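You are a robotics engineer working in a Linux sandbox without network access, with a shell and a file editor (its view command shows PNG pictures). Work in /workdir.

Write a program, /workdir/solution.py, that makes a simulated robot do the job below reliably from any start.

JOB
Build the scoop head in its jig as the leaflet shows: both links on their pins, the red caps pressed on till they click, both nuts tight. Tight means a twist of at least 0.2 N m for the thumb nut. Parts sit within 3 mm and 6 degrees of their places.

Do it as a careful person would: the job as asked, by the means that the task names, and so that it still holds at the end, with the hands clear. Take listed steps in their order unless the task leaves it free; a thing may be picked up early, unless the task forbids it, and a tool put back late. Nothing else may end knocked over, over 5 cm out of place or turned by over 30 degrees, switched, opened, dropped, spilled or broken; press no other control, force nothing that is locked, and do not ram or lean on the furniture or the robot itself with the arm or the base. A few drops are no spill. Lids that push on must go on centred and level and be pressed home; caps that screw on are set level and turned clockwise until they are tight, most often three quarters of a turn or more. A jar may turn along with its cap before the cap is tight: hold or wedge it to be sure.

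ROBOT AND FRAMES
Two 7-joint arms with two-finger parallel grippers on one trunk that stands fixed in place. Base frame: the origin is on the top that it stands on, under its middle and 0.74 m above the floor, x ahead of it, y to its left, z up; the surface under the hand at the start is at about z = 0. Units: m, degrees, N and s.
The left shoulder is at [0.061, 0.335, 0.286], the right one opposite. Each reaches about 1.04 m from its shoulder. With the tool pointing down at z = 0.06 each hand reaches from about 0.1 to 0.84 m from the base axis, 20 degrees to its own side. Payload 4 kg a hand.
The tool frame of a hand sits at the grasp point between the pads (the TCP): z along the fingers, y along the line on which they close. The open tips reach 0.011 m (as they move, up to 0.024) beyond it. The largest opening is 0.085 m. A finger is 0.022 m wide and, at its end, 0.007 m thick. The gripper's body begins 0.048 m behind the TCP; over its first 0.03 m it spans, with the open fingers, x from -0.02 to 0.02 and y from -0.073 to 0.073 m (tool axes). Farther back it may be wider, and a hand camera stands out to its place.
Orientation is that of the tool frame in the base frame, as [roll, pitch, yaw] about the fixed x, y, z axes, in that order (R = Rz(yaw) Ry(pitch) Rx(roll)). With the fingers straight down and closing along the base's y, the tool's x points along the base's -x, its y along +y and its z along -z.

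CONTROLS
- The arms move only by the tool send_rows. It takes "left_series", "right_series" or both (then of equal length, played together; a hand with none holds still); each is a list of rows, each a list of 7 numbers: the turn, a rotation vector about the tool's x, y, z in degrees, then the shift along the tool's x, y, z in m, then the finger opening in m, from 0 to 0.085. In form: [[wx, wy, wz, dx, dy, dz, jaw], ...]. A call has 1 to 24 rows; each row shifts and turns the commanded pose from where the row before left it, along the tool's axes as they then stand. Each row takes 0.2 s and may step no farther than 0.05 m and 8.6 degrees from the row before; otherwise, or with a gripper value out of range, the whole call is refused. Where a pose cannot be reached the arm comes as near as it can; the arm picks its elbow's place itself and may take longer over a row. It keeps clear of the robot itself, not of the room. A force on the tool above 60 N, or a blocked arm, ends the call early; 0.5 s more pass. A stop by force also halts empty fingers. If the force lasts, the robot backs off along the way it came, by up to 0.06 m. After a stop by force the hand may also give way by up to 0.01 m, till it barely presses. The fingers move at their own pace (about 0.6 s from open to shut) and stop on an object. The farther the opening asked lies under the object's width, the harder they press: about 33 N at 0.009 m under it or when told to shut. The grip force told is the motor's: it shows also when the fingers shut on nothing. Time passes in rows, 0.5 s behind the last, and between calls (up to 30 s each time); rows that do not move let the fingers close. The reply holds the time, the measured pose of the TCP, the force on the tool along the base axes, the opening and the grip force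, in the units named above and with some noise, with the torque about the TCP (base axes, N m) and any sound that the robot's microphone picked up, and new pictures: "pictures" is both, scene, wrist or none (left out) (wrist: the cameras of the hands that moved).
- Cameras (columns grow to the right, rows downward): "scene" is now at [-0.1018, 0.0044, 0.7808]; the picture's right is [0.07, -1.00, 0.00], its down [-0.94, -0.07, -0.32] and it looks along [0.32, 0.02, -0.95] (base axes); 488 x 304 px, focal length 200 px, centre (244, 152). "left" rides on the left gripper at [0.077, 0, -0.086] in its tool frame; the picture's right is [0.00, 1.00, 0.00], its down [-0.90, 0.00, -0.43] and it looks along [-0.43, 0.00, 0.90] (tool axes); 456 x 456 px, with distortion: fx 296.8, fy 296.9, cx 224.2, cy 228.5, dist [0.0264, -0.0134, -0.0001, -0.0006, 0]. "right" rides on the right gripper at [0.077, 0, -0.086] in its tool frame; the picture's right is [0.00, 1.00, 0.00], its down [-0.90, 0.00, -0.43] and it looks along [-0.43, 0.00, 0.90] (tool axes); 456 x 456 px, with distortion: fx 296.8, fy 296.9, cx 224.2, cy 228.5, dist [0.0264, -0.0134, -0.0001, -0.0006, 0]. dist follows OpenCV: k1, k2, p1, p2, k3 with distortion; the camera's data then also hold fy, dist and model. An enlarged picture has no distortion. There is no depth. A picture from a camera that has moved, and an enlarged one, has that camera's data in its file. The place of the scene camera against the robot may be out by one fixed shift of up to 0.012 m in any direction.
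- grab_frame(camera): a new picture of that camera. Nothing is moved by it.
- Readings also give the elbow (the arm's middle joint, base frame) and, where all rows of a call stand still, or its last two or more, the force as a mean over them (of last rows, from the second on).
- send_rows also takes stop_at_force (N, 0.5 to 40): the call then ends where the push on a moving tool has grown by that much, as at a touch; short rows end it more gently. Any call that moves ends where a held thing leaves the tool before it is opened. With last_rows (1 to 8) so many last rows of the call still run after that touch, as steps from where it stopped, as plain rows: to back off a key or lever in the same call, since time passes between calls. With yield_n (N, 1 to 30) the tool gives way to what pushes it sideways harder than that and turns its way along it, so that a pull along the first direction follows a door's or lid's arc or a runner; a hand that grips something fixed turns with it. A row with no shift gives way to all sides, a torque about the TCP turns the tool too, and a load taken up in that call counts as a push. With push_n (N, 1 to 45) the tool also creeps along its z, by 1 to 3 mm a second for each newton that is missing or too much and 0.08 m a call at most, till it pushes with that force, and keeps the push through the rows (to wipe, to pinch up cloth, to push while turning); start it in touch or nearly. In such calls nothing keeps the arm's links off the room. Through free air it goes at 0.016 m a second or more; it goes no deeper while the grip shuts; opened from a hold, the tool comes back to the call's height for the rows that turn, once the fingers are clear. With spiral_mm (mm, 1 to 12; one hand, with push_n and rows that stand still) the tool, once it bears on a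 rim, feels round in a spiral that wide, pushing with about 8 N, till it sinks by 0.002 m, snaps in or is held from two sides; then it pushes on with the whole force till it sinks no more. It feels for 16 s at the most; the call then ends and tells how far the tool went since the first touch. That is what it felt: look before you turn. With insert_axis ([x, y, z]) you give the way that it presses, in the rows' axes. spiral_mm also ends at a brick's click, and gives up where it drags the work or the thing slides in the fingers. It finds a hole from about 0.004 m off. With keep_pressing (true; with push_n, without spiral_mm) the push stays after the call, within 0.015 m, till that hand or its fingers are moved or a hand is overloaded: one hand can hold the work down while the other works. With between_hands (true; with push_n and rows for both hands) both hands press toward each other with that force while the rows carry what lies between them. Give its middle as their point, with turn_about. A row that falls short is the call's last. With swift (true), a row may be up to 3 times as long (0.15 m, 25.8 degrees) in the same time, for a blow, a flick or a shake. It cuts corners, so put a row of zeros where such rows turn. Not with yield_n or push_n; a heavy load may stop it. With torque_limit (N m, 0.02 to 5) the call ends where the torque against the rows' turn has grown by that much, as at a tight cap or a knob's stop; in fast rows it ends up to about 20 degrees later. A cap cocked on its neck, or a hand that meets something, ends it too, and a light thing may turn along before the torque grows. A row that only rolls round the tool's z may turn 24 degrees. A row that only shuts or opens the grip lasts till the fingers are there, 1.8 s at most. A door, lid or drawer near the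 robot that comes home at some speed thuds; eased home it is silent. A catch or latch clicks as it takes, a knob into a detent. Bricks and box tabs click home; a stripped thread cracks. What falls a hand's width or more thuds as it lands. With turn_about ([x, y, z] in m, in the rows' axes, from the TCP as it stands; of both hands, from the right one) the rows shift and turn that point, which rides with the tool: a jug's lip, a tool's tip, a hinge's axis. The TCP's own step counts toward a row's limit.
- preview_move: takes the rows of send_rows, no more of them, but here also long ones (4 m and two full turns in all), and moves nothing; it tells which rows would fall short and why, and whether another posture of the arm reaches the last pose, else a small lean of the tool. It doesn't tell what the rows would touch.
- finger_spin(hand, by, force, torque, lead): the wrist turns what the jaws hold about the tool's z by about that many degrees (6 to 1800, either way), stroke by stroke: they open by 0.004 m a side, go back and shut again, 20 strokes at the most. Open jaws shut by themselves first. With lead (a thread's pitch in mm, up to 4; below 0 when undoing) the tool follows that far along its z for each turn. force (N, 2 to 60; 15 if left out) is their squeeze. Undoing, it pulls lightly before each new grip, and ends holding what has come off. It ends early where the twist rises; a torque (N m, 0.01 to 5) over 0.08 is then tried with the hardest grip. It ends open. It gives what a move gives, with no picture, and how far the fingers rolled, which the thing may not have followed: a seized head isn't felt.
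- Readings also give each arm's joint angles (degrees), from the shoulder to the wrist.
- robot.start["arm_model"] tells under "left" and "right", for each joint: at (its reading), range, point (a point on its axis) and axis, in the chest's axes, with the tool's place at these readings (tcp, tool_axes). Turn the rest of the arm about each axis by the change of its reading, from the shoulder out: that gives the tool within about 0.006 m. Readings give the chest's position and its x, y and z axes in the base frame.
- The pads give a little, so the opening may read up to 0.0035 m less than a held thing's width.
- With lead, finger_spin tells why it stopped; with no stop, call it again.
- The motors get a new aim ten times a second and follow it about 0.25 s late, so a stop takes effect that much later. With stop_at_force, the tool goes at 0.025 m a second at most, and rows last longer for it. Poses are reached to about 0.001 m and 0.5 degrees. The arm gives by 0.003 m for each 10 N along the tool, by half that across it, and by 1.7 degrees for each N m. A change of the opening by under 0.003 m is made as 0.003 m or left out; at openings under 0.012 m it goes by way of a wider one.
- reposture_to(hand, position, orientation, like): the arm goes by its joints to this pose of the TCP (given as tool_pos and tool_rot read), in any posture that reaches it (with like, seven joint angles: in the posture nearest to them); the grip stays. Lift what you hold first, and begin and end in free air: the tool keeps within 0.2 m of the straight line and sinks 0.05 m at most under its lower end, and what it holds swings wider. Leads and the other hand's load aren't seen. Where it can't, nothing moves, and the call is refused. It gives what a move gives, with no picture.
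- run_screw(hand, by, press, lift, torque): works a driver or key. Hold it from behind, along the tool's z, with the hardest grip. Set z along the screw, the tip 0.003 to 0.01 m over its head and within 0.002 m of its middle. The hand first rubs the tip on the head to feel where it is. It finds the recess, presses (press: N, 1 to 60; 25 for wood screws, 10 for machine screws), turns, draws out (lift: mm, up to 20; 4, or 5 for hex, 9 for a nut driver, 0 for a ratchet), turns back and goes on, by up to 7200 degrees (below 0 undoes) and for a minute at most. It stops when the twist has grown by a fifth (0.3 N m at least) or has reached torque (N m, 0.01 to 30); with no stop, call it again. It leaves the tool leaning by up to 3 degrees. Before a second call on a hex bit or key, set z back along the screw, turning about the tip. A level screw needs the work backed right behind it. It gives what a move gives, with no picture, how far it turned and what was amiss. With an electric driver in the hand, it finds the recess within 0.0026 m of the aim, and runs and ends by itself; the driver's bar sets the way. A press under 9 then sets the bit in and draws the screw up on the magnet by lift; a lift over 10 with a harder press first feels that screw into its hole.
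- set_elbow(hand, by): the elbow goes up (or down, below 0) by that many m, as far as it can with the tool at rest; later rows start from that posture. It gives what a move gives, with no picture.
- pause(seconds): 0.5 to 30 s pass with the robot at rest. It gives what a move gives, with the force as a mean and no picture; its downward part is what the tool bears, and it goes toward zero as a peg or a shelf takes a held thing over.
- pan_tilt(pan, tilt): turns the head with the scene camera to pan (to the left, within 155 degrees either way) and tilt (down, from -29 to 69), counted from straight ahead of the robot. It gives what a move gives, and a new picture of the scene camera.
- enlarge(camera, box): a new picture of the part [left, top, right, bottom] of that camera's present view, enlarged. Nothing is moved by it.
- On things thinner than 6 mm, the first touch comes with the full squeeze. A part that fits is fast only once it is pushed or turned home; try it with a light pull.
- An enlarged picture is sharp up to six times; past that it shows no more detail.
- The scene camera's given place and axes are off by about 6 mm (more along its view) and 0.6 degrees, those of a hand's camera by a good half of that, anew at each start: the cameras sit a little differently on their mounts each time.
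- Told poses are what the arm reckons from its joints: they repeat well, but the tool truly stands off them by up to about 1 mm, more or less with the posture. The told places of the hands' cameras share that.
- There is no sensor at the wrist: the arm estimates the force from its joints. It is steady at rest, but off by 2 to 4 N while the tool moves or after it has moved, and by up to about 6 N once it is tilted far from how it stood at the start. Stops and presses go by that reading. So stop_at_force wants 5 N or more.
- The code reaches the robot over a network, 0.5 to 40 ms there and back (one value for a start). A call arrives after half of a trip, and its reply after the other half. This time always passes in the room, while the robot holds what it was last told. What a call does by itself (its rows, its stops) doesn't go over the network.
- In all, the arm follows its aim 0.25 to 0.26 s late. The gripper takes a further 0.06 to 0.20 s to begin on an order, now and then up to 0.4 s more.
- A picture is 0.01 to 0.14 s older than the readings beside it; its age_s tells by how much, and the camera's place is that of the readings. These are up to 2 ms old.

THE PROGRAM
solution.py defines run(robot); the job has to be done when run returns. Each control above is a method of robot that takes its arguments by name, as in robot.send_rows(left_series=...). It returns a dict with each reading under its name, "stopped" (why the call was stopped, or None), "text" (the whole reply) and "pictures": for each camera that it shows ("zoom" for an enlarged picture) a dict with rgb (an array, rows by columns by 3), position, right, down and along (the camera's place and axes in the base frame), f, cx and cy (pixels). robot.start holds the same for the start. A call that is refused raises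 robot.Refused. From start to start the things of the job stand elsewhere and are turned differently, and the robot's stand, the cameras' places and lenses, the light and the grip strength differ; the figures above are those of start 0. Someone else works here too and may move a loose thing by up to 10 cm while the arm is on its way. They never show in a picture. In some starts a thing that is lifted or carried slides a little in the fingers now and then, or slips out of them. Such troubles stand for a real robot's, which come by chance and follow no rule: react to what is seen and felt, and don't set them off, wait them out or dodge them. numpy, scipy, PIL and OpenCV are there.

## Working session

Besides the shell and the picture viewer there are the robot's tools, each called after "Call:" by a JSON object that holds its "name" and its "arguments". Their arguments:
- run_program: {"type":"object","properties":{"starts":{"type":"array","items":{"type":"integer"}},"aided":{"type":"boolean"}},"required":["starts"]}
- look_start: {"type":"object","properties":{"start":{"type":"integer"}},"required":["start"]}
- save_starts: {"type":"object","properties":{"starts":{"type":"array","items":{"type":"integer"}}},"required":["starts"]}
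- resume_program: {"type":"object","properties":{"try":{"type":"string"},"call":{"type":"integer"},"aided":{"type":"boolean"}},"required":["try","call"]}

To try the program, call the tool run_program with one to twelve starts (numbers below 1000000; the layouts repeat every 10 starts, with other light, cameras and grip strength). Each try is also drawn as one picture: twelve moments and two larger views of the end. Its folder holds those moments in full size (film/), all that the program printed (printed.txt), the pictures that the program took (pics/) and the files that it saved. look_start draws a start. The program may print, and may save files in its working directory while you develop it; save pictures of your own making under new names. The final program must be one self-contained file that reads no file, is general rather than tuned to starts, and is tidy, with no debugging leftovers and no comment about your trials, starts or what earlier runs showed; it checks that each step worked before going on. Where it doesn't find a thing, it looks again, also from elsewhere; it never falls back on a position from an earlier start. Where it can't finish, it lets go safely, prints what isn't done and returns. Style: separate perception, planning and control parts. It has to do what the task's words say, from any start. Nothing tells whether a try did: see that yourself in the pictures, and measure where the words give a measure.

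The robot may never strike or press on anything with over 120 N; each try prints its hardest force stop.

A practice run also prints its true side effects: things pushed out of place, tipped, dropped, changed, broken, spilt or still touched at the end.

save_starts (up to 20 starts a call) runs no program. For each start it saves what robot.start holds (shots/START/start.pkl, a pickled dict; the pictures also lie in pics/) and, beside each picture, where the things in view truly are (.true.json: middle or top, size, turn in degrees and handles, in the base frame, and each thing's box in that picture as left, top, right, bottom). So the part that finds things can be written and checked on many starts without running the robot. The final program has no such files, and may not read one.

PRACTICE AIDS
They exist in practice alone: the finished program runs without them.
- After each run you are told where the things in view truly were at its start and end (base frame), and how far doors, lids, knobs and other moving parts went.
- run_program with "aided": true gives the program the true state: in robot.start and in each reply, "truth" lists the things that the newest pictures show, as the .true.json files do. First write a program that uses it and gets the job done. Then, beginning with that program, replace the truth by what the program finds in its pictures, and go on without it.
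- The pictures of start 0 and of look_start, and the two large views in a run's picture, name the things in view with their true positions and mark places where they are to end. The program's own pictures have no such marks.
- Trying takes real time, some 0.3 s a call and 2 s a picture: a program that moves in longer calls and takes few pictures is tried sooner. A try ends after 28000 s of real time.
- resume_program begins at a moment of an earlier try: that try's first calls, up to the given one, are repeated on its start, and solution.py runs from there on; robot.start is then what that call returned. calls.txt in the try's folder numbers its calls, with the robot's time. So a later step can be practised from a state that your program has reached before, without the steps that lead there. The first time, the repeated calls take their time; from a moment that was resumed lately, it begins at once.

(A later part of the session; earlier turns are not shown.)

```bash
cd /workdir; ls; ls dev src; wc -l src/*.py
```

```text
dev
pics
runs
shots
solution.py
src
start0
dev:
_e.py
base.py
build.py
cfg.json
cfg.py
colstat.py
dbg.py
dry.py
dry_scenes.pkl
ed.py
hook.py
jigfit.pkl
jigfit2.pkl
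lg.sh
m_jig.py
m_jig2.py
m_parts.py
m_parts2.py
meas.py
mont.py
off.py
scenes.pkl
sol.py
t1.py
t_plan.py
t_scene.py
top.py
tri.py
x1.py

src:
10_geometry.py
20_models.py
30_perception.py
40_kinematics.py
50_planning.py
60_control.py
70_job.py
  184 src/10_geometry.py
  342 src/20_models.py
  491 src/30_perception.py
   80 src/40_kinematics.py
  333 src/50_planning.py
  229 src/60_control.py
  443 src/70_job.py
 2102 total
```

```bash
cd /workdir; cat src/70_job.py
```

```text
# =============================================================================
# The job
# =============================================================================

@dataclass
class Step:
    """One part of the leaflet's order. Poses and heights are in the jig's frame."""
    name: str
    shape: Shape
    seat: object                # gives the part's pose from the parts fitted so far
    entry: float                # the top of what it goes over
    finish: object              # what brings it home and lets go, once it is over its pins
    short: tuple = (0, 0, 0)    # where it is lowered to, counted from its seat
    rests: bool = True          # whether it bears on something there


TIGHT, TIGHTENING = 0.3, 0.4    # N m, with a margin for the wrist's reckoning
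FEELING_PATH = np.r_[[(0, 1.3), (0, 0), (0, -1.4), (1.3, 0), (-1.3, 0)], circle(0, 0, 2.5, 6)[:, ::-1],
                     circle(0, 0, 3.6, 8)[:, ::-1]]


def jaw_pin(fitted, side):
    return carry(fitted[JAWS[side].name].pose, (JAW_PIN[0], side * JAW_PIN[1], 0))[:2]


def link_seat(fitted, side):
    """Between the slider's pin and the jaw's, true to the jaw's, which it meets first."""
    front, back = jaw_pin(fitted, side), carry(fitted["slider"].pose, (0, side * SLIDER_PIN_Y, 0))[:2]
    along = (front - back) / math.dist(front, back)
    return flat(*front - along * LINK_SPAN / 2, LINK_LEVEL, math.degrees(math.atan2(along[1], along[0])))


def leaflet_steps():
    sides, studs = {"left": 1, "right": -1}.items(), dict(zip(("front", "back"), STUD_XS)).items()
    pin_top = PLATE_TOP + JAW_PIN_TOP
    return [
        Step("left jaw", JAWS[1], lambda _: flat(0, PIVOT_Y, PLATE_TOP, 0.6), PIVOT_TOP, Job.let_go),
        Step("right jaw", JAWS[-1], lambda _: flat(0, -PIVOT_Y, PLATE_TOP, -0.6), PIVOT_TOP, Job.press_down,
             (0, 0, 7.5), rests=False),
        *(Step(f"{name} bush", BUSH, lambda _, x=x: shift(x, 0, BLOCK_TOP), STUD_TOP, Job.let_go)
          for name, x in studs),
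        Step("slider", SLIDER, lambda _: shift(SLIDER_X, 0, BLOCK_TOP), STUD_TOP, Job.push_forward, (-4, 0, 0)),
        *(Step(f"{name} link", LINK, lambda fitted, s=side: link_seat(fitted, s), pin_top, Job.let_go)
          for name, side in sides),
        *(Step(f"{name} cap", CAP, lambda fitted, s=side: shift(*jaw_pin(fitted, s), CAP_LEVEL), pin_top,
               Job.snap_on, (0, 0, 1)) for name, side in sides),
        Step("cover", COVER, lambda _: shift(z=COVER_LEVEL), STUD_TOP, Job.let_go),
        *(Step(f"{name} nut", NUT, lambda _, x=x: shift(x, 0, NUT_LEVEL), STUD_TOP, Job.screw_down, (0, 0, 5.2))
          for name, x in studs)]


class Worker:
    """Moves the hands about the table, looks for things and carries them."""

    def __init__(self, robot):
        self.rig = Rig(robot)
        view = self.rig.overview()
        self.scene = Scene(view)
        self.scene.update(view)

    # ---- getting about ----

    def room(self, hand, leave_out=(), as_if_alone=False):
        other = self.rig.other(hand)
        return Room(hand.model, self.scene, other.model.column if as_if_alone else other.body, leave_out)

    def route(self, hand, goal, as_if_alone=False, thorough=True):
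        room = self.room(hand, as_if_alone=as_if_alone)
        return find_route(room, hand.tool, goal, hand.envelope, 35 if hand.held else 45, thorough)

    def go_over(self, hand, pose):
        """Takes a hand through the air to a pose, or as near above it as is safe.

        The other arm makes way if it has to, also for the way down from there.
        """
        goal = lifted(pose, hand.envelope)
        bulk = hand.envelope[::6] + (0, 0, 0, 10)
        below = hand.model.body(pose if hand.model.slack(pose) > -180 else goal, bulk)
        hand.tidy_posture(self.room(hand))
        other = self.rig.other(hand)
        route = self.route(hand, goal, thorough=False)
        if route is None or ball_gap(below, other.body[len(other.model.column):]) < 10:
            route = self.route(hand, goal, as_if_alone=True)
            if route is None:
                raise Trouble(f"no way was found for the {hand.name} arm")
            self.make_way(other, np.concatenate(
                [below] + [hand.model.body(stop, bulk) for leg in route for stop in leg[::-2]]))
        hand.waiting = False
        hand.fly(route, self.room(hand))

    def make_way(self, hand, sweep):
        """Takes an arm out of the way of some balls."""
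        hand.tidy_posture(self.room(hand))
        poses = waiting_poses(self.room(hand), hand.tool, hand.envelope, sweep,
                              (self.scene.jig or self.scene.table).pose)
        for thorough, pose in itertools.product((False, True), poses[:5]):
            route = self.route(hand, pose, thorough=thorough)
            if route is not None:
                hand.waiting = True
                return hand.fly(route, self.room(hand))
        raise Trouble(f"the {hand.name} arm could not make way")

    # ---- looking ----

    def look(self, hand, points, attitude, distance=225.0):
        """A wide view of some points, from about that attitude."""
        candidates = sorted([shift(*-attitude[:3, 3]) @ attitude, *attitudes(30, (0, 20, 40))],
                            key=lambda other: angle_between(attitude, other) + 180 - lean_of(other))
        room = self.room(hand, as_if_alone=True)
        for pose in itertools.islice(viewpoints(room, hand.mount, hand.outline, points, distance, candidates), 4):
            with suppress(Trouble):
                self.go_over(hand, pose)
                return hand.picture()
        raise Trouble(f"the {hand.name} hand found no place to look from")

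    def calibrate(self, hand):
        """Learns how the hand's camera sits, from several views of the jig."""
        scene, sightings = self.scene, []
        points = carry(scene.jig.pose, at_height(rectangle(-130, 70, -40, 40), 20))
        poses = list(viewpoints(self.room(hand, as_if_alone=True), hand.mount, hand_balls(WIDEST_OPENING), points, 270,
                                attitudes(30, (0, 20, 35)), 10))
        hand.opening, before = WIDEST_OPENING, scene.jig.centre
        for pose in sorted(spread_out(poses, 4), key=lambda pose: hand.model.to_polar(pose)[5]):
            with suppress(Trouble):
                self.go_over(hand, pose)
                view = hand.picture()
                guess = scene.jig.pose if sightings else search_colours(view, JIG, carry(scene.jig.pose, JIG.anchor), 40)
                fit = fit_edges([view], JIG, guess, firmness(8, 8, 8, 1, 1, 3), 8, solids_of(scene.assembly()[1:]))
                if fit.support > 0.45:
                    sightings.append((hand.tool.copy(), fit))
                    scene.jig.pose = fit.pose
        if len(sightings) < 2:
            raise Trouble(f"the {hand.name} camera did not find the jig")
        hand.mount, scene.jig.pose = calibrate(hand.mount, scene.jig.pose, sightings)
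        if not self.rig.other(hand).calibrated:
            self.rig.head_offset = (scene.jig.centre - before) * (1, 1, 0)
            scene.correct(self.rig.head_offset)
        hand.calibrated = True

    def search(self, found):
        """Looks over the parts of the table not yet seen, then over all of it, until `found()`."""
        scene = self.scene
        for _ in range(2):
            hidden = solids_of(scene.assembly()[:1] + [scene.leaflet] * bool(scene.leaflet))
            scene.seen |= hidden.distance(scene.cells + (0, 0, 5)) < 10
            while not found() and not scene.seen.all():
                cells = np.flatnonzero(~scene.seen)
                options = [(hand, *search_view(self.room(hand, as_if_alone=True), hand.mount, hand.outline,
                                               scene.cells[cells])) for hand in self.rig.hands]
                hand, pose, seen = max(options, key=lambda option: option[2].sum())
                if seen.sum() < 3:
                    break
                scene.seen[cells[seen]] = True
                with suppress(Trouble):
                    self.go_over(hand, pose)
                    scene.update(hand.picture())
            if found():
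                return
            scene.seen[:] = False
            scene.update(self.rig.overview())
        if not found():
            raise GiveUp("a part is nowhere to be seen")

    def look_at_part(self, hand, plan):
        """Finds the plan's part again from close by."""
        part = plan.part
        view = self.look(hand, carry(part.pose, part.shape.marks[::5]), plan.grasp)
        self.scene.update(view)
        found = self.scene.nearest(part.shape, part.centre, 150)
        if found is None or found is part:
            if found:
                self.scene.loose.remove(part)
            raise Trouble(f"the {part.shape.name} is not where it was")
        return found, view

    def look_at_load(self, hand):
        """Measures how the part lies in the fingers."""
        held = hand.held
        pose = hand.tool @ held.pose
        view = hand.picture(carry(pose, held.shape.centre), held.shape.radius + 14)
        yaw = 3 if held.shape in JAWS.values() else 0.5 if held.shape.symmetry else 0.1
        fit = fit_edges([view], held.shape, hand.tool @ held.pose, firmness(1.5, 0.5, 0.8, 0.3, 0.7, yaw), 2)
        held.pose = inv(hand.tool) @ fit.pose
        return view

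    # ---- choosing ----

    def choose(self, parts, seat, hands, aside=False):
        """The best plan to get one of these parts to the seat, or to a place from which it can get there."""
        def effort(hand, plan):
            spins = [hand.model.to_polar(pose)[5] for pose in (hand.tool, plan.grasp, plan.goal @ plan.hold)]
            return (abs(np.diff(spins)).sum() / 20 + apart(plan.grasp, shift(*hand.model.shoulder)) / 60
                    + 8 * hand.waiting + 8 * (not hand.calibrated))

        shape = parts[0].shape
        seat = self.scene.jig.pose @ seat
        ways = {hand: seatings(self.room(hand, parts, True), shape, seat) for hand in self.rig.hands}
        rooms = {(hand, part): self.room(hand, [part], True) for hand in self.rig.hands for part in parts}
        plans = [(hand, plan) for hand in hands for part in parts if not aside
                 for plan in direct_plans(rooms[hand, part], part, ways[hand])]
        plans.sort(key=lambda item: effort(*item) - item[1].merit)
        staged = ((hand, plan) for part in parts for plan in staging_plans(
            [rooms[hand, part] for hand in self.rig.hands], self.scene, part, list(ways.values()))
            for hand in hands if hand.model is plan.arm)
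        for hand, plan in itertools.chain(plans[:4], itertools.islice(staged, 12)):
            if can_carry(rooms[hand, plan.part], plan):
                return hand, plan
        raise Trouble(f"no way was found to take the {shape.name}")

    # ---- handling ----

    def pick(self, hand, plan, first_view):
        part, shape = plan.part, plan.part.shape
        over = shape.height - shape.grip.top + shape.grip.depth + 10
        hand.opening = plan.opening
        self.go_over(hand, plan.grasp)
        hand.line(raised(plan.grasp, over), 20)
        view = hand.picture(part.centre, shape.radius + 12)
        others = solids_of([thing for thing in self.scene.loose if thing is not part and thing.shape is not BOARD]
                           + self.scene.assembly()).grown(-1)
        part.pose = measure_loose([first_view, view], part, others).pose
        share, sureness = colour_match(view, part)
        if sureness < 0.55:
            raise Trouble(f"the {shape.name} has moved")
        hand.align(raised(plan.grasp, over))
        if hand.lower(hand.tool[2, 3] - plan.grasp[2, 3], 8):
            raise Trouble(f"the fingers met something at the {shape.name}")
        hand.set_opening(0)
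        pose = inv(hand.tool) @ part.pose @ plan.spin
        slip = to_step(plan.hold @ pose)
        slip[[1, 3, 5]] = 0, 0, slip[5] * (shape in JAWS.values())
        hand.held = Thing(shape, inv(plan.hold) @ from_step(slip))
        self.scene.loose.remove(part)
        hand.check_load()
        hand.rise(gently=8)
        hand.check_load()

    def put_down(self, hand, pose):
        """Sets the held part on the table, after a look whether the place is still free."""
        held = hand.held
        self.go_over(hand, pose @ inv(held.pose))
        view = hand.picture()
        self.look_at_load(hand)
        view.blank_out(hand.load, 4)
        self.scene.update(view)
        goal = pose @ inv(held.pose)
        if self.room(hand).low_clearance(goal, hand.outline) < 5:
            raise Trouble(f"the place for the {held.shape.name} is taken")
        hand.line(raised(goal, 25), 20)
        if hand.lower(20, 8):
            raise Trouble(f"the {held.shape.name} met something on its way down")
        hand.lower(8, 6, 1.5)
        self.scene.loose.append(Thing(held.shape, pose))
        hand.release(8)
        hand.rise(gently=16)

    def lay_aside(self, hand):
        """Puts the held part down at some free place."""
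        for _ in range(3):
            room, load = self.room(hand, as_if_alone=True), hand.load
            turns = (best_turn(room, load.shape, place, inv(hand.held.pose), 8, 1)
                     for place in free_poses(self.scene, load, load.centre))
            for goal in itertools.islice((goal for ease, goal in turns if ease > 5), 1):
                with suppress(Trouble):
                    self.put_down(hand, goal)
            if not hand.held:
                return
            hand.rise()

    def fetch(self, shape, seat, seats):
        """Gets a part of this kind into a hand that can seat it. Returns the hand and its plan.

        A part that lies on top of it is moved first; `seats` tells where each kind goes in the end.
        """
        scene = self.scene
        for _ in range(6):
            self.search(lambda: scene.of_kind(shape))
            parts = scene.of_kind(shape)
            riders = scene.riders(parts[0])[:1] if shape is COVER else []
            wanted = seats[riders[0].shape] if riders else seat
            hand, plan = self.choose(riders or parts, wanted, self.rig.hands, bool(riders))
            if not hand.calibrated:
                self.calibrate(hand)
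            part, view = self.look_at_part(hand, plan)
            if scene.riders(part):
                continue
            try:
                hand, plan = self.choose([part], wanted, [hand], bool(riders))
            except Trouble:
                continue
            self.pick(hand, plan, view)
            if plan.direct:
                return hand, plan
            self.put_down(hand, plan.goal)
        raise Trouble(f"the {shape.name} could not be brought to the jig")


class Job(Worker):
    """The steps of the leaflet."""

    # ---- getting a part over its pins ----

    def landing(self, step, spin=0.0):
        """The pose in the jig that a part is lowered to; a round part may be turned as is handy."""
        return shift(*step.short) @ step.seat(self.scene.fitted) @ turn(2, 0 if step.shape.symmetry else spin)

    def aim(self, hand, step, spin):
        """Looks at the jig and the held part. Returns the tool's pose with the part lowered."""
        scene, held = self.scene, hand.held
        landing = self.landing(step, spin)
        aside = shift(y=14 * np.sign(landing[1, 3]) * (step.shape is LINK))
        self.go_over(hand, scene.jig.pose @ landing @ aside @ inv(held.pose))
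        views = [hand.picture(), self.look_at_load(hand)]
        if not scene.measure_jig(views, hand.load.solids):
            raise Trouble("the jig is not where it was")
        if step.shape in (LINK, CAP):
            scene.measure_linkage(views, hand.load.solids)
        return scene.jig.pose @ self.landing(step, spin) @ inv(held.pose)

    def slide_on(self, hand, step, goal):
        """Lowers the part over its pins, feeling for them where it catches. Returns whether it is down."""
        def height():
            return hand.tool[2, 3] - goal[2, 3]

        hand.lower(height() + 3 * step.rests, 8, 3)
        for way in np.diff(FEELING_PATH, axis=0, prepend=0):
            before = height()
            if before < 2:
                break
            hand.feel(self.scene.jig.pose[:3, :2] @ way, 6)
            if 2 < height() < before - 1.5:
                hand.lower(height() + 3 * step.rests, 12, 3)
        hand.check_load()
        return height() < 2

    def insert(self, hand, step, spin):
        for _ in range(3):
            goal = self.aim(hand, step, spin)
            hand.line(lifted(goal, hand.outline), 20)
            hand.align(raised(goal, step.entry - self.landing(step)[2, 3] + 3))
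            if self.slide_on(hand, step, goal):
                return
            hand.rise(gently=6)
        raise Trouble(f"the {step.name} did not go on")

    # ---- bringing it home ----

    def let_go(self, hand, step):
        hand.release(6)

    def push_forward(self, hand, step):
        """Moves the slider along its slots until it stops against the bushes."""
        jig = self.scene.jig.pose
        hand.line(raised(hand.tool, 1))
        hand.line(jig @ shift(9) @ inv(jig) @ hand.tool, 1.5, stop_at_force=7)
        hand.release(6)

    def press_down(self, hand, step):
        """Lets go of a jaw that leaves the fingers no room, and pushes it down with a tip on each side of its pin."""
        grip, opening = step.shape.grip, 9.0
        hand.release(3)
        hand.line(raised(hand.tool, grip.depth + 4), 5)
        hand.set_opening(opening)
        top = (self.scene.jig.pose @ step.seat(self.scene.fitted))[2, 3] + grip.top + tip_reach(opening)
        hand.lower(hand.tool[2, 3] - top + 3, 10, 3)

    def snap_on(self, hand, step):
        """Presses a cap until it is heard to click."""
        for _ in range(3):
            if not self.rig.heard_click():
                hand.lower(5, 12, 1.5)
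        hand.release(6)
        if not self.rig.heard_click():
            raise GiveUp(f"the {step.name} did not click")

    def screw_down(self, hand, step):
        """Turns a nut down its stud until it is tight."""
        hand.line(raised(hand.tool, 1))
        for _ in range(5):
            twist = hand.spin(TIGHTENING)
            if twist >= TIGHT:
                return
        raise GiveUp(f"the {step.name} did not get tight")

    # ---- the whole job ----

    def inspect(self, hand, step):
        """Looks at a part that has been put in."""
        scene = self.scene
        part = scene.fitted[step.name]
        view = self.look(hand, carry(scene.jig.pose @ part.pose, part.shape.marks[::5]), hand.tool, 170)
        scene.measure_jig([view])
        scene.measure_linkage([view])
        scene.measure_fitted([view], step.name, firmness(1, 1, 1, 0.3, 0.3, 1))

    def do(self, step):
        scene = self.scene
        seats = {NUT: shift(STUD_XS[0], 0, NUT_LEVEL)}
        hand, plan = self.fetch(step.shape, self.landing(step), seats)
        self.finish(hand, step, yaw_of(inv(scene.jig.pose) @ plan.goal))

    def finish(self, hand, step, spin):
        self.rig.sounds.clear()
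        self.insert(hand, step, spin)
        step.finish(self, hand, step)
        self.scene.fitted[step.name] = Thing(step.shape, step.seat(self.scene.fitted))
        hand.rise(gently=16)
        self.inspect(hand, step)

    def recover(self):
        """Brings the hands up into free air, with nothing in them."""
        for hand in self.rig.hands:
            hand.rise(gently=8 * (lowest(hand.tool, hand.outline) < SAFE_LEVEL - 5))
            if hand.held:
                self.lay_aside(hand)

    def run(self):
        steps = leaflet_steps()
        try:
            self.search(lambda: self.scene.jig)
            for step in steps:
                for _ in range(6):
                    try:
                        if step.name not in self.scene.fitted:
                            self.do(step)
                    except Trouble as trouble:
                        print(f"{step.name}: {trouble}")
                        self.recover()
                if step.name not in self.scene.fitted:
                    raise GiveUp(f"the {step.name} is not in its place")
        except GiveUp as reason:
            self.recover()
            left = [step.name for step in steps if step.name not in self.scene.fitted]
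            print(f"Stopped, as {reason}. Not done: {', '.join(left)}.")
        else:
            print("The scoop head is built.")
        for hand in self.rig.hands:
            with suppress(Trouble):
                hand.rise(180)


def run(robot):
    Job(robot).run()
```

```bash
cd /workdir; cat src/60_control.py src/50_planning.py | head -c 29900
```

```text
# =============================================================================
# Control
# =============================================================================

class Trouble(Exception):
    """Something went wrong that another try may put right."""


class GiveUp(Exception):
    """The job cannot be finished."""


def camera_pose(picture):
    pose = shift(*1000 * np.asarray(picture["position"]))
    u, _, vt = np.linalg.svd(np.array([picture["right"], picture["down"], picture["along"]]).T)
    pose[:3, :3] = u @ vt
    return pose


class Hand:
    """One arm with its gripper and its camera."""

    AIM_STEP, AIM_TURN = 1.09, 0.5      # the arm takes its aims in steps of this size

    def __init__(self, rig, name):
        self.rig, self.name = rig, name
        start = rig.robot.start
        foot, shoulder = 1000 * (np.array(start["arm_model"][name]["point"][:2]) + start["chest position"])
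        self.model = ArmModel(name, (*foot[:2], shoulder[2]))
        self.read(start)
        picture = start["pictures"][name]
        self.told_mount = self.mount = inv(self.tool) @ camera_pose(picture)
        self.lens = picture["f"], np.array([picture["cx"], picture["cy"]]), len(picture["rgb"])
        self.table_colour = None
        self.opening = WIDEST_OPENING
        self.held = None        # a Thing with its pose in the tool frame
        self.calibrated = False
        self.waiting = False    # whether it stands out of the other's way

    def read(self, reply):
        value = lambda key: np.array(reply[f"{self.name}_{key}"], float)
        self.tool = shift(*1000 * value("tool_pos"))
        self.tool[:3, :3] = Rotation.from_euler("xyz", value("tool_rot"), degrees=True).as_matrix()
        self.joints, self.elbow = value("joint angles"), 1000 * value("elbow")
        self.force, self.torque, self.width = value("force"), value("torque"), 1000 * float(value("width"))

    @property
    def outline(self):
        """The hand and its load as balls in the tool frame."""
        balls = hand_balls(min(self.width, WIDEST_OPENING))
        return np.r_[balls, carry_balls(self.held.pose, self.held.shape.balls)] if self.held else balls

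    @property
    def envelope(self):
        """The outline, with the fingers also where they are about to go."""
        return self.outline if self.held else np.r_[self.outline, finger_balls(self.opening)]

    @property
    def load(self):
        return Thing(self.held.shape, self.tool @ self.held.pose)

    @property
    def body(self):
        return np.r_[self.model.column, self.model.body(self.tool, self.outline, self.elbow)]

    # ---- moving ----

    def send(self, steps, **options):
        """Plays steps (shift, turn) in the tool's axes. Returns the reply to the last call."""
        rows = [[*map(float, step[3:]), *(float(mm) / 1000 for mm in step[:3]), self.opening / 1000]
                for step in steps]
        for first in range(0, len(rows), 24):
            reply = self.rig.call("send_rows", **{f"{self.name}_series": rows[first:first + 24]}, **options)
            if reply["stopped"]:
                break
        return reply

    def follow(self, poses, **options):
        return self.send([to_step(inv(a) @ b) for a, b in zip([self.tool] + poses, poses)], **options)

    def line(self, goal, stride=25.0, **options):
        step = to_step(inv(self.tool) @ goal)
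        count = math.ceil(max(np.linalg.norm(step[:3]), 5.5 * np.linalg.norm(step[3:]), 0.01) / stride)
        return self.follow([self.tool @ from_step(step * (i + 1) / count) for i in range(count)], **options)

    def error_to(self, goal):
        """The shift and the turn, about the base's axes, that are left to the goal."""
        return np.r_[goal[:3, 3] - self.tool[:3, 3], to_step(goal @ inv(self.tool))[3:]]

    def align(self, goal):
        """Comes as close to a pose nearby as the arm's steps allow."""
        self.line(goal, 10)
        steps = np.repeat([self.AIM_STEP, self.AIM_TURN], 3)
        for _ in range(3):
            error = self.error_to(goal)
            error = np.round(error / steps) * steps * (abs(error) > 0.6 * steps)
            if not error.any():
                break
            self.line(shift(*self.tool[:3, 3] + error[:3]) @ from_step([0, 0, 0, *error[3:]])
                      @ shift(*-self.tool[:3, 3]) @ self.tool)

    def lower(self, by, force, stride=5.0):
        """Goes straight down until it meets that force. Returns whether it did."""
        return bool(self.line(raised(self.tool, -by), stride, stop_at_force=force)["stopped"])

    def feel(self, way, force):
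        """Slides along a short way, given in the base frame, while pushing lightly down."""
        step = np.r_[way @ self.tool[:3, :3] / 2, 0, 0, 0]
        return self.send([step, step], push_n=force)

    def rise(self, level=SAFE_LEVEL, gently=0.0):
        if gently:
            self.line(raised(self.tool, gently), 4)
        goal = lifted(self.tool, self.outline, level)
        if goal[2, 3] > self.tool[2, 3] + 1:
            self.line(goal, 20)

    def set_opening(self, opening):
        self.opening = float(np.clip(opening, 0, WIDEST_OPENING))
        return self.send([np.zeros(6)])

    def release(self, play):
        """Opens the fingers that much wider than the part."""
        self.set_opening(self.held.shape.grip.width + play)
        self.held = None

    def spin(self, torque):
        """Turns a nut clockwise for a while and lets go. Returns the twist that it met, or 0."""
        reply = self.rig.call("finger_spin", hand=self.name, by=1800, force=15, torque=torque, lead=NUT_PITCH)
        self.held, self.opening = None, self.width
        reason = reply["stopped"] or ""
        slipping = re.search(r"about ([\d.]+) N m", reason)
        return torque if "rose to the torque" in reason else float(slipping[1]) if slipping else 0.0

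    def tidy_posture(self, room):
        """Brings the elbow back on top, which the plans count on, if there is room for that."""
        posture = self.model.posture(self.tool)
        if posture is None or (math.dist(self.elbow, self.model.frames(posture)[0]) < 75 and not (
                (abs(self.joints) > 135) & (abs(self.joints) > abs(posture) + 8))[::2].any()):
            return True
        hand = self.outline
        least = min(0.0, room.clearance(self.tool, hand, self.elbow) - 3)
        for joints in np.linspace(self.joints, posture, 9)[1:-1]:
            elbow, tool = self.model.frames(joints)
            if room.clearance(tool, hand, elbow) < least or room.low_clearance(tool, hand) < 10:
                return False
        try:
            self.rig.call("reposture_to", hand=self.name, position=(self.tool[:3, 3] / 1000).tolist(),
                          orientation=Rotation.from_matrix(self.tool[:3, :3]).as_euler("xyz", degrees=True).tolist(),
                          like=posture.tolist())
        except self.rig.robot.Refused:
            return False
        return True

    def fly(self, route, room):
        """Follows a route through the air and checks that it got there."""
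        for leg in route:
            for part in np.array_split(np.arange(len(leg)), math.ceil(len(leg) / 14)):
                goal = leg[part[-1]]
                reply = self.follow([leg[i] for i in part])
                self.check_load()
                error = self.error_to(goal)
                if reply["stopped"] or np.linalg.norm(error[:3]) > 8 or np.linalg.norm(error[3:]) > 3:
                    raise Trouble(f"the {self.name} arm fell short on its way")
                self.tidy_posture(room)

    def check_load(self):
        if self.held and abs(self.width - self.held.shape.grip.width + 1) > 4:
            lost, self.held = self.held, None
            raise Trouble(f"the {lost.shape.name} slipped out")

    # ---- looking ----

    def picture(self, target=None, half_size=0.0):
        """A view of that much round a target, or of all that the camera sees."""
        focal, centre, size = self.lens
        half, middle = size // 2, np.array([size // 2] * 2)
        if target is not None:
            seen = carry(inv(self.tool @ self.mount), target)
            half = int(np.clip(focal * half_size / seen[2], size / 12, size / 2))
            middle = np.clip(centre + focal * seen[:2] / seen[2], half, size - half).astype(int)
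        box = [int(edge) for edge in (*middle - half, *middle + half)]
        picture = self.rig.robot.enlarge(camera=self.name, box=box)["pictures"]["zoom"]
        self.tool[:3, :3] = (camera_pose(picture) @ inv(self.told_mount))[:3, :3]
        if target is None:
            self.table_colour = table_colour(picture["rgb"])
        opening = self.held.shape.grip.width + 0.5 if self.held else min(self.width, WIDEST_OPENING)
        own = carry_balls(self.tool, hand_balls(opening) + (0, 0, 0, 1))
        others = np.r_[MAST, self.model.column, self.rig.other(self).body] + (0, 0, 0, 5)
        return View(picture["rgb"], self.tool @ self.mount, picture["f"],
                    (picture["cx"] - 0.5, picture["cy"] - 0.5), self.table_colour, np.r_[own, others])


class Rig:
    """The robot: its two hands and its head camera."""

    def __init__(self, robot):
        self.robot = robot
        self.hands = [Hand(self, "left"), Hand(self, "right")]
        self.sounds = []
        self.head_offset = np.zeros(3)

    def other(self, hand):
        return self.hands[hand is self.hands[0]]

    def call(self, control, **arguments):
        reply = getattr(self.robot, control)(**arguments)
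        for hand in self.hands:
            hand.read(reply)
        self.sounds += [line for line in reply["text"].splitlines() if line.startswith("heard")]
        return reply

    def heard_click(self):
        return any("snap" in sound or "click" in sound for sound in self.sounds)

    def rest(self):
        return self.call("pause", seconds=0.5)

    def overview(self):
        """The head camera's view, put together from enlarged tiles."""
        height, width = self.robot.start["pictures"]["scene"]["rgb"].shape[:2]
        w, h = width // 4, height // 4
        tiles = [[self.robot.enlarge(camera="scene", box=[w * i, h * j, w * i + w, h * j + h])["pictures"]["zoom"]
                  for i in range(4)] for j in range(4)]
        rgb = np.vstack([np.hstack([tile["rgb"] for tile in row]) for row in tiles])
        first = tiles[0][0]
        balls = np.concatenate([MAST] + [hand.body for hand in self.hands]) + (0, 0, 0, 8)
        return View(rgb, shift(*self.head_offset) @ camera_pose(first), first["f"],
                    (first["cx"] - 0.5, first["cy"] - 0.5), table_colour(rgb), balls)
SAFE_LEVEL = 112.0      # above the jig and all loose things


class Room:
    """What one arm has to keep clear of."""

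    def __init__(self, arm, scene, other_arm, leave_out=()):
        self.arm, self.table = arm, scene.table
        self.balls = np.r_[MAST + (0, 0, 0, 10), HEAD, other_arm + (0, 0, 0, 15)]
        self.tall = Solids()
        if scene.leaflet:
            behind = carry(inv(scene.table.pose), carry(scene.leaflet.pose, (0, 1000, 0)))
            side = abs(behind[:2]).argmax()
            facing = turn(2, 90 * side + (0 if behind[side] > 0 else 180))
            wall = Solids.prism(rectangle(scene.table.half[side] + 5, 3000, -3000, 3000), -1000, 3000)
            self.tall = scene.leaflet.solids.grown(16) + wall.moved(scene.table.pose @ facing)
        self.low = solids_of([thing for thing in scene.loose if thing not in leave_out] + scene.assembly())

    def clearance(self, tool, hand, elbow=None):
        """The room to spare from tall things; `hand` is the hand with its load, as balls."""
        hand = carry_balls(tool, hand)
        body = np.r_[hand, self.arm.limb_balls(tool, elbow)[2:]]
        return min(ball_gap(body, self.balls), ball_gap(hand, self.arm.column) - 8,
                   float((self.tall.distance(body[:, :3]) - body[:, 3]).min()),
                   float(self.table.inset(tool[:3, 3])) + 130)

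    def low_clearance(self, tool, hand):
        """The distance from the jig and the loose things."""
        hand = carry_balls(tool, hand)
        hand = hand[hand[:, 2] - hand[:, 3] < SAFE_LEVEL + 20]
        if not len(hand):
            return 50.0
        return float((self.low.distance(hand[:, :3]) - hand[:, 3]).min())

    def ease(self, tool, hand):
        """Above 0 where the arm can take this pose; the more the better."""
        slack = self.arm.slack(tool)
        return slack if slack < 0 else min(slack, self.clearance(tool, hand))


def lowest(tool, balls):
    return float((carry(tool, balls[:, :3])[:, 2] - balls[:, 3]).min())


def lifted(tool, hand, level=SAFE_LEVEL):
    """The pose, raised until the hand and its load are above that level."""
    return raised(tool, max(0.0, level - lowest(tool, hand)))


def leg_poses(arm, start, end, stride):
    """Poses from one polar place to another, no more than `stride` apart."""
    probe = [arm.from_polar(polar) for polar in np.linspace(start, end, 7)]
    steps = np.array([to_step(inv(a) @ b) for a, b in zip(probe, probe[1:])])
    length = max(np.linalg.norm(steps[:, :3], axis=1).max(), 5.5 * np.linalg.norm(steps[:, 3:], axis=1).max())
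    return [arm.from_polar(polar) for polar in np.linspace(start, end, math.ceil(6 * length / stride) + 1)[1:]]


class Router:
    """Finds clear ways through the air from one pose to another. Its stops are polar places."""

    def __init__(self, room, start, goal, hand):
        self.room, self.hand = room, hand
        self.start, self.goal = room.arm.to_polar(start), room.arm.to_polar(goal)
        self.least = min(0.0, room.ease(start, hand) - 1)
        self.least_low = min(10.0, room.low_clearance(start, hand) - 1, room.low_clearance(goal, hand) - 1)
        self.verdicts = {}

    def free(self, pose):
        return (self.room.ease(pose, self.hand) >= self.least
                and self.room.low_clearance(pose, self.hand) >= self.least_low)

    def clear(self, here, there):
        key = here.tobytes(), there.tobytes()
        if key not in self.verdicts:
            poses = leg_poses(self.room.arm, here, there, 20)[::-1]
            self.verdicts[key] = all(map(self.free, poses[::4] + poses[2::4] + poses[1::2]))
        return self.verdicts[key]

    def plain_stops(self):
        """The direct way, then ways up, round at some radius, and down."""
        a, b = self.start, self.goal
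        yield [a, b]
        for height, radius, turn_first in itertools.product((0, 230, 330), (None, 275, 400, 560), (0, 1)):
            up, over = a.copy(), b.copy()
            up[2] = over[2] = max(height, a[2], b[2])
            attitude = (over if turn_first else up)[3:]
            yield [a, up, np.r_[up[0], radius or up[1], up[2], attitude],
                   np.r_[over[0], radius or over[1], up[2], attitude], over, b]

    def winding_stops(self):
        """Ways by random places, joined up from both ends."""
        random = np.random.default_rng(0)
        ends = np.array([self.start, self.goal])
        trees = [[[end]] for end in ends]
        for _ in range(250):
            blend = ends[0] + (ends[1] - ends[0]) * np.clip(random.uniform(-0.3, 1.3, 6), 0, 1)
            spot = blend + random.normal(0, 1, 6) * (12, 70, 0, 5, 5, 35) + (0, 0, random.uniform(0, 330), 0, 0, 0)
            if random.random() < 0.4:
                spot[1], spot[3:5] = random.uniform(170, 330), 0
            if abs(spot[5]) > 178 or not self.free(self.room.arm.from_polar(spot)):
                continue
            links = [next((path for path in sorted(tree, key=lambda path: np.linalg.norm(
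                (path[-1] - spot) * (6, 1, 1, 5, 5, 2)) + 100 * len(path))[:3] if self.clear(path[-1], spot)), None)
                for tree in trees]
            if all(links):
                yield links[0] + [spot] + links[1][::-1]
                return
            for tree, link in zip(trees, links):
                tree += [link + [spot]] if link else []

    def legs(self, thorough):
        if self.free(self.room.arm.from_polar(self.goal)):
            for stops in itertools.chain(self.plain_stops(), self.winding_stops() if thorough else ()):
                legs = [(here, there) for here, there in zip(stops, stops[1:]) if abs(here - there).max() > 0.01]
                if all(self.clear(*leg) for leg in legs):
                    return legs
        return None


def find_route(room, start, goal, hand, stride=45.0, thorough=True):
    """A clear way through the air as a list of legs, each a list of poses; or None."""
    legs = Router(room, start, goal, hand).legs(thorough)
    return None if legs is None else [leg_poses(room.arm, *leg, stride) for leg in legs]


def hold_pose(shape, place, yaw, pitch):
    """The tool's pose in the frame of a part that it holds, leaning about its closing axis."""
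    grip = shape.grip
    tip, depth = tip_reach(grip.width), grip.depth
    contact = np.array([0.0, tip - 0.6 * depth])
    if pitch:
        # The middle of the level line across the pad, that high above its lowest corner.
        s, c = math.sin(math.radians(abs(pitch))), math.cos(math.radians(pitch))
        rise = 0.6 * depth
        along_tip = min(2 * PAD_HALF_WIDTH, rise / s)
        contact = np.array([np.sign(pitch) * (PAD_HALF_WIDTH - along_tip / 2),
                            tip - (2 * rise - along_tip * s) / c / 2])
    point = shift(place, 0, grip.top - 0.4 * depth)
    return point @ turn(2, yaw) @ turn(1, pitch) @ DOWN @ shift(-contact[0], 0, -contact[1])


def holds(shape, pitches):
    """The ways to hold a part, each with a cost."""
    for (rank, place), yaw, pitch in itertools.product(
            enumerate(shape.grip.places), (0, 180) if shape.symmetry else (0,), pitches):
        cost = 4 * rank + abs(pitch) / 2 + (3 if yaw and shape in JAWS.values() else 0)
        hold = hold_pose(shape, place, yaw, pitch)
        fingers = carry_balls(hold, hand_balls(shape.grip.width + 3))
        if (shape.solids.distance(fingers[:, :3]) - fingers[:, 3]).min() > 0:
            yield hold, cost


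def same_turns(shape):
    """The turns that leave a part as it was."""
    return [turn(2, yaw) for yaw in range(0, 360, shape.symmetry or 15)]


def approach_ease(room, tool, opening, load=np.empty((0, 4)), least_gap=1.0):
    """How well the hand can come straight down to this pose, or below 0."""
    hand = hand_balls(opening)
    above = lifted(tool, np.r_[hand, load])
    ease = min(room.ease(tool, hand), room.ease(above, np.r_[hand, load]))
    if ease < 0:
        return ease
    gap = min(room.low_clearance(raised(tool, by), hand) for by in (0, 8, 20, 40))
    return min(ease, 15, 5 * (gap - least_gap))


@dataclass(eq=False)
class Plan:
    """A part, the arm that takes it and how, and the pose that the part is to be given."""
    part: Thing
    arm: ArmModel
    spin: np.ndarray
    hold: np.ndarray
    opening: float
    merit: float
    goal: np.ndarray = None
    direct: bool = True     # whether the goal is the seat, or a better place to take the part from

    @property
    def grasp(self):
        return self.part.pose @ self.spin @ self.hold


def grasps(room, part, ways):
    """The grasps with which this arm can take a part where it lies, with some holds and their costs."""
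    for (hold, cost), spin in itertools.product(ways, same_turns(part.shape)):
        for play in (12, 6):
            opening = part.shape.grip.width + play
            ease = approach_ease(room, part.pose @ spin @ hold, opening)
            if ease > 0:
                yield Plan(part, room.arm, spin, hold, opening, ease - cost + play / 2)
                break


def best_turn(room, shape, pose, hold, play, least_gap):
    """How well a held part can be put down there, and the pose for it; a round one may be turned."""
    load = carry_balls(inv(hold), shape.balls)
    poses = [pose] if shape.symmetry else [pose @ spin for spin in same_turns(shape)]
    return max(((approach_ease(room, pose @ hold, shape.grip.width + play, load, least_gap)
                 + 0.05 * room.arm.slack(pose @ hold), pose) for pose in poses), key=lambda item: item[0])


def seatings(room, shape, seat):
    """The upright holds with which this arm can seat a part: the hold, its cost, the seat."""
    found = [(hold, cost, *best_turn(room, shape, seat, hold, 1, -0.6)) for hold, cost in holds(shape, [0])]
    return [(hold, cost - ease, goal) for hold, cost, ease, goal in found if ease > 0]


def direct_plans(room, part, ways):
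    """The ways for this arm to take a part from above and put it straight in its seat."""
    for hold, cost, goal in ways:
        for plan in grasps(room, part, [(hold, cost)]):
            plan.goal = goal
            yield plan


def free_poses(scene, part, near):
    """Poses on the bare table with room all round the part, the nearest to a point first."""
    shape = part.shape
    own = part.solids.distance(scene.cells + (0, 0, part.centre[2])) < 25
    taken = cKDTree(scene.cells[~(scene.bare | own & scene.seen) | (scene.table.inset(scene.cells) < 40), :2])
    things = solids_of([thing for thing in scene.loose if thing is not part] + scene.assembly())
    outline = shape.balls[::3, :3] * (1, 1, 0)
    spots = scene.cells[taken.query(scene.cells[:, :2])[0] > 38][::3]
    for spot in sorted(spots, key=lambda spot: math.dist(spot[:2], near[:2])):
        for yaw in range(0, shape.symmetry or 1, 30):
            pose = flat(*spot, yaw) @ shift(*-shape.centre[:2])
            points = carry(pose, outline)
            if taken.query(points[:, :2])[0].min() > 28 and things.distance(points + (0, 0, 4)).min() > 30:
                yield pose


def staging_plans(rooms, scene, part, ways):
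    """Ways to move a part to a place from which it can be seated; `ways` are each arm's seatings."""
    shape = part.shape
    pitches = [0] + [sign * pitch for pitch in (15, 25, 35, 45, 55) for sign in (1, -1)]
    options = [sorted(grasps(room, part, list(holds(shape, pitches))), key=lambda plan: -plan.merit)
               for room in rooms]
    options = [(room, plan) for room, plans in zip(rooms, options) for plan in plans[:4 if shape.symmetry else 1]]
    options.sort(key=lambda option: -option[1].merit)

    def good_place(pose):
        return any(plan.merit > 18 for room, seats in zip(rooms, ways)
                   for plan in grasps(room, Thing(shape, pose), [(hold, 0) for hold, _, _ in seats[:2]]))

    near = (2 * scene.jig.centre + part.centre) / 3
    places = list(itertools.islice(filter(good_place, free_poses(scene, part, near)), 40)) if options else []
    for room, plan in options:
        for place in places:
            ease, goal = best_turn(room, shape, place, plan.hold, 8, 1)
            if ease > 5:
                yield replace(plan, goal=goal, direct=False)


def can_carry(room, plan):
    hand = np.r_[hand_balls(plan.part.shape.grip.width), carry_balls(inv(plan.hold), plan.part.shape.balls)]
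    return find_route(room, lifted(plan.grasp, hand), lifted(plan.goal @ plan.hold, hand), hand) is not None


# ---- where to look from, and where to wait ----------------------------------

def look_pose(mount, target, distance, attitude, slant):
    """The tool's pose from which the camera sees the target, `slant` away from along the tool."""
    ray = np.array([-math.sin(math.radians(slant)), 0, math.cos(math.radians(slant))])
    return shift(*target) @ attitude @ shift(*-(mount[:3, 3] + distance * ray))


def attitudes(yaw_step, leans):
    """Attitudes of the tool, each leaning this much toward four sides."""
    for lean, yaw in itertools.product(leans, range(0, 360, yaw_step)):
        for axis, sign in itertools.product((0, 1), (1, -1)) if lean else [(0, 1)]:
            yield turn(2, yaw) @ turn(axis, sign * lean) @ DOWN


def angle_between(a, b):
    return math.degrees(math.acos(np.clip(((a[:3, :3] * b[:3, :3]).sum() - 1) / 2, -1, 1)))


def sees(room, tool, mount, points, hand):
    """Which of the points the camera sees from there."""
    camera = tool @ mount
    seen = carry(inv(camera), points)
    inside = (abs(seen[:, :2]).max(1) < 0.68 * seen[:, 2]) & (seen[:, 2] < 480)
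    balls = np.r_[room.balls, room.arm.column, carry_balls(tool, hand[hand[:, 2] > -80][::4] + (0, 0, 0, 4))]
    inside[inside] = ~(balls_hide(balls, camera[:3, 3], points[inside]) | room.tall.grown(-12).hide(
        camera[:3, 3], points[inside]))
    return inside


def viewpoints(room, mount, hand, points, distance, candidates, slant=15.0):
    """Those of the candidate attitudes, as poses, from which the arm can safely look at the points."""
    for attitude in candidates:
        tool = lifted(look_pose(mount, points.mean(0), distance, attitude, slant), hand)
        if room.ease(tool, hand) > 3 and sees(room, tool, mount, points, hand).mean() > 0.8:
            yield tool


def spread_out(poses, count):
    """Some of the poses, with attitudes as unlike as can be."""
    chosen = poses[:1]
    while len(chosen) < min(count, len(poses)):
        chosen.append(max(poses, key=lambda pose: min(angle_between(pose, other) for other in chosen)
                          - 0.7 * (180 - lean_of(pose))))
    return chosen


def search_view(room, mount, hand, cells):
    """The pose from which this arm sees most of these cells, and which of them it sees."""
    best = None, np.zeros(len(cells), bool)
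    for target in cells[::max(1, len(cells) // 14)]:
        for tool in viewpoints(room, mount, hand, target[None], 330, attitudes(60, (0, 25)), 10):
            seen = sees(room, tool, mount, cells, hand)
            if seen.sum() > best[1].sum():
                best = tool, seen
    return best


def waiting_poses(room, tool, hand, sweep, jig):
    """Poses that keep this arm clear of some balls, the best for staying out of the way first."""
    arm, now = room.arm, room.arm.to_polar(tool)
    rated = []
    for bearing, (radius, height), spin in itertools.product(
            range(-160, 161, 20), ((290, 260), (290, 340), (400, 340), (210, 440)), (0, 90, -90)):
        pose = arm.from_polar([bearing, radius, height, 0, 0, spin])
        ease = room.ease(pose, hand)
        if ease > 5 and (gap := ball_gap(arm.body(pose, hand[::6] + (0, 0, 0, 10)), sweep)) > 25:
            rated.append((min(gap, 150) + min(apart(pose, jig), 520) / 3 + 3 * min(ease, 25)
                          - abs(bearing - now[0]) / 3 - abs(spin - now[5]) / 15, bearing, pose))
    rated.sort(key=lambda item: -item[0])
    return [pose for index, (_, bearing, pose) in enumerate(rated)
            if bearing not in [item[1] for item in rated[:index]]]
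```

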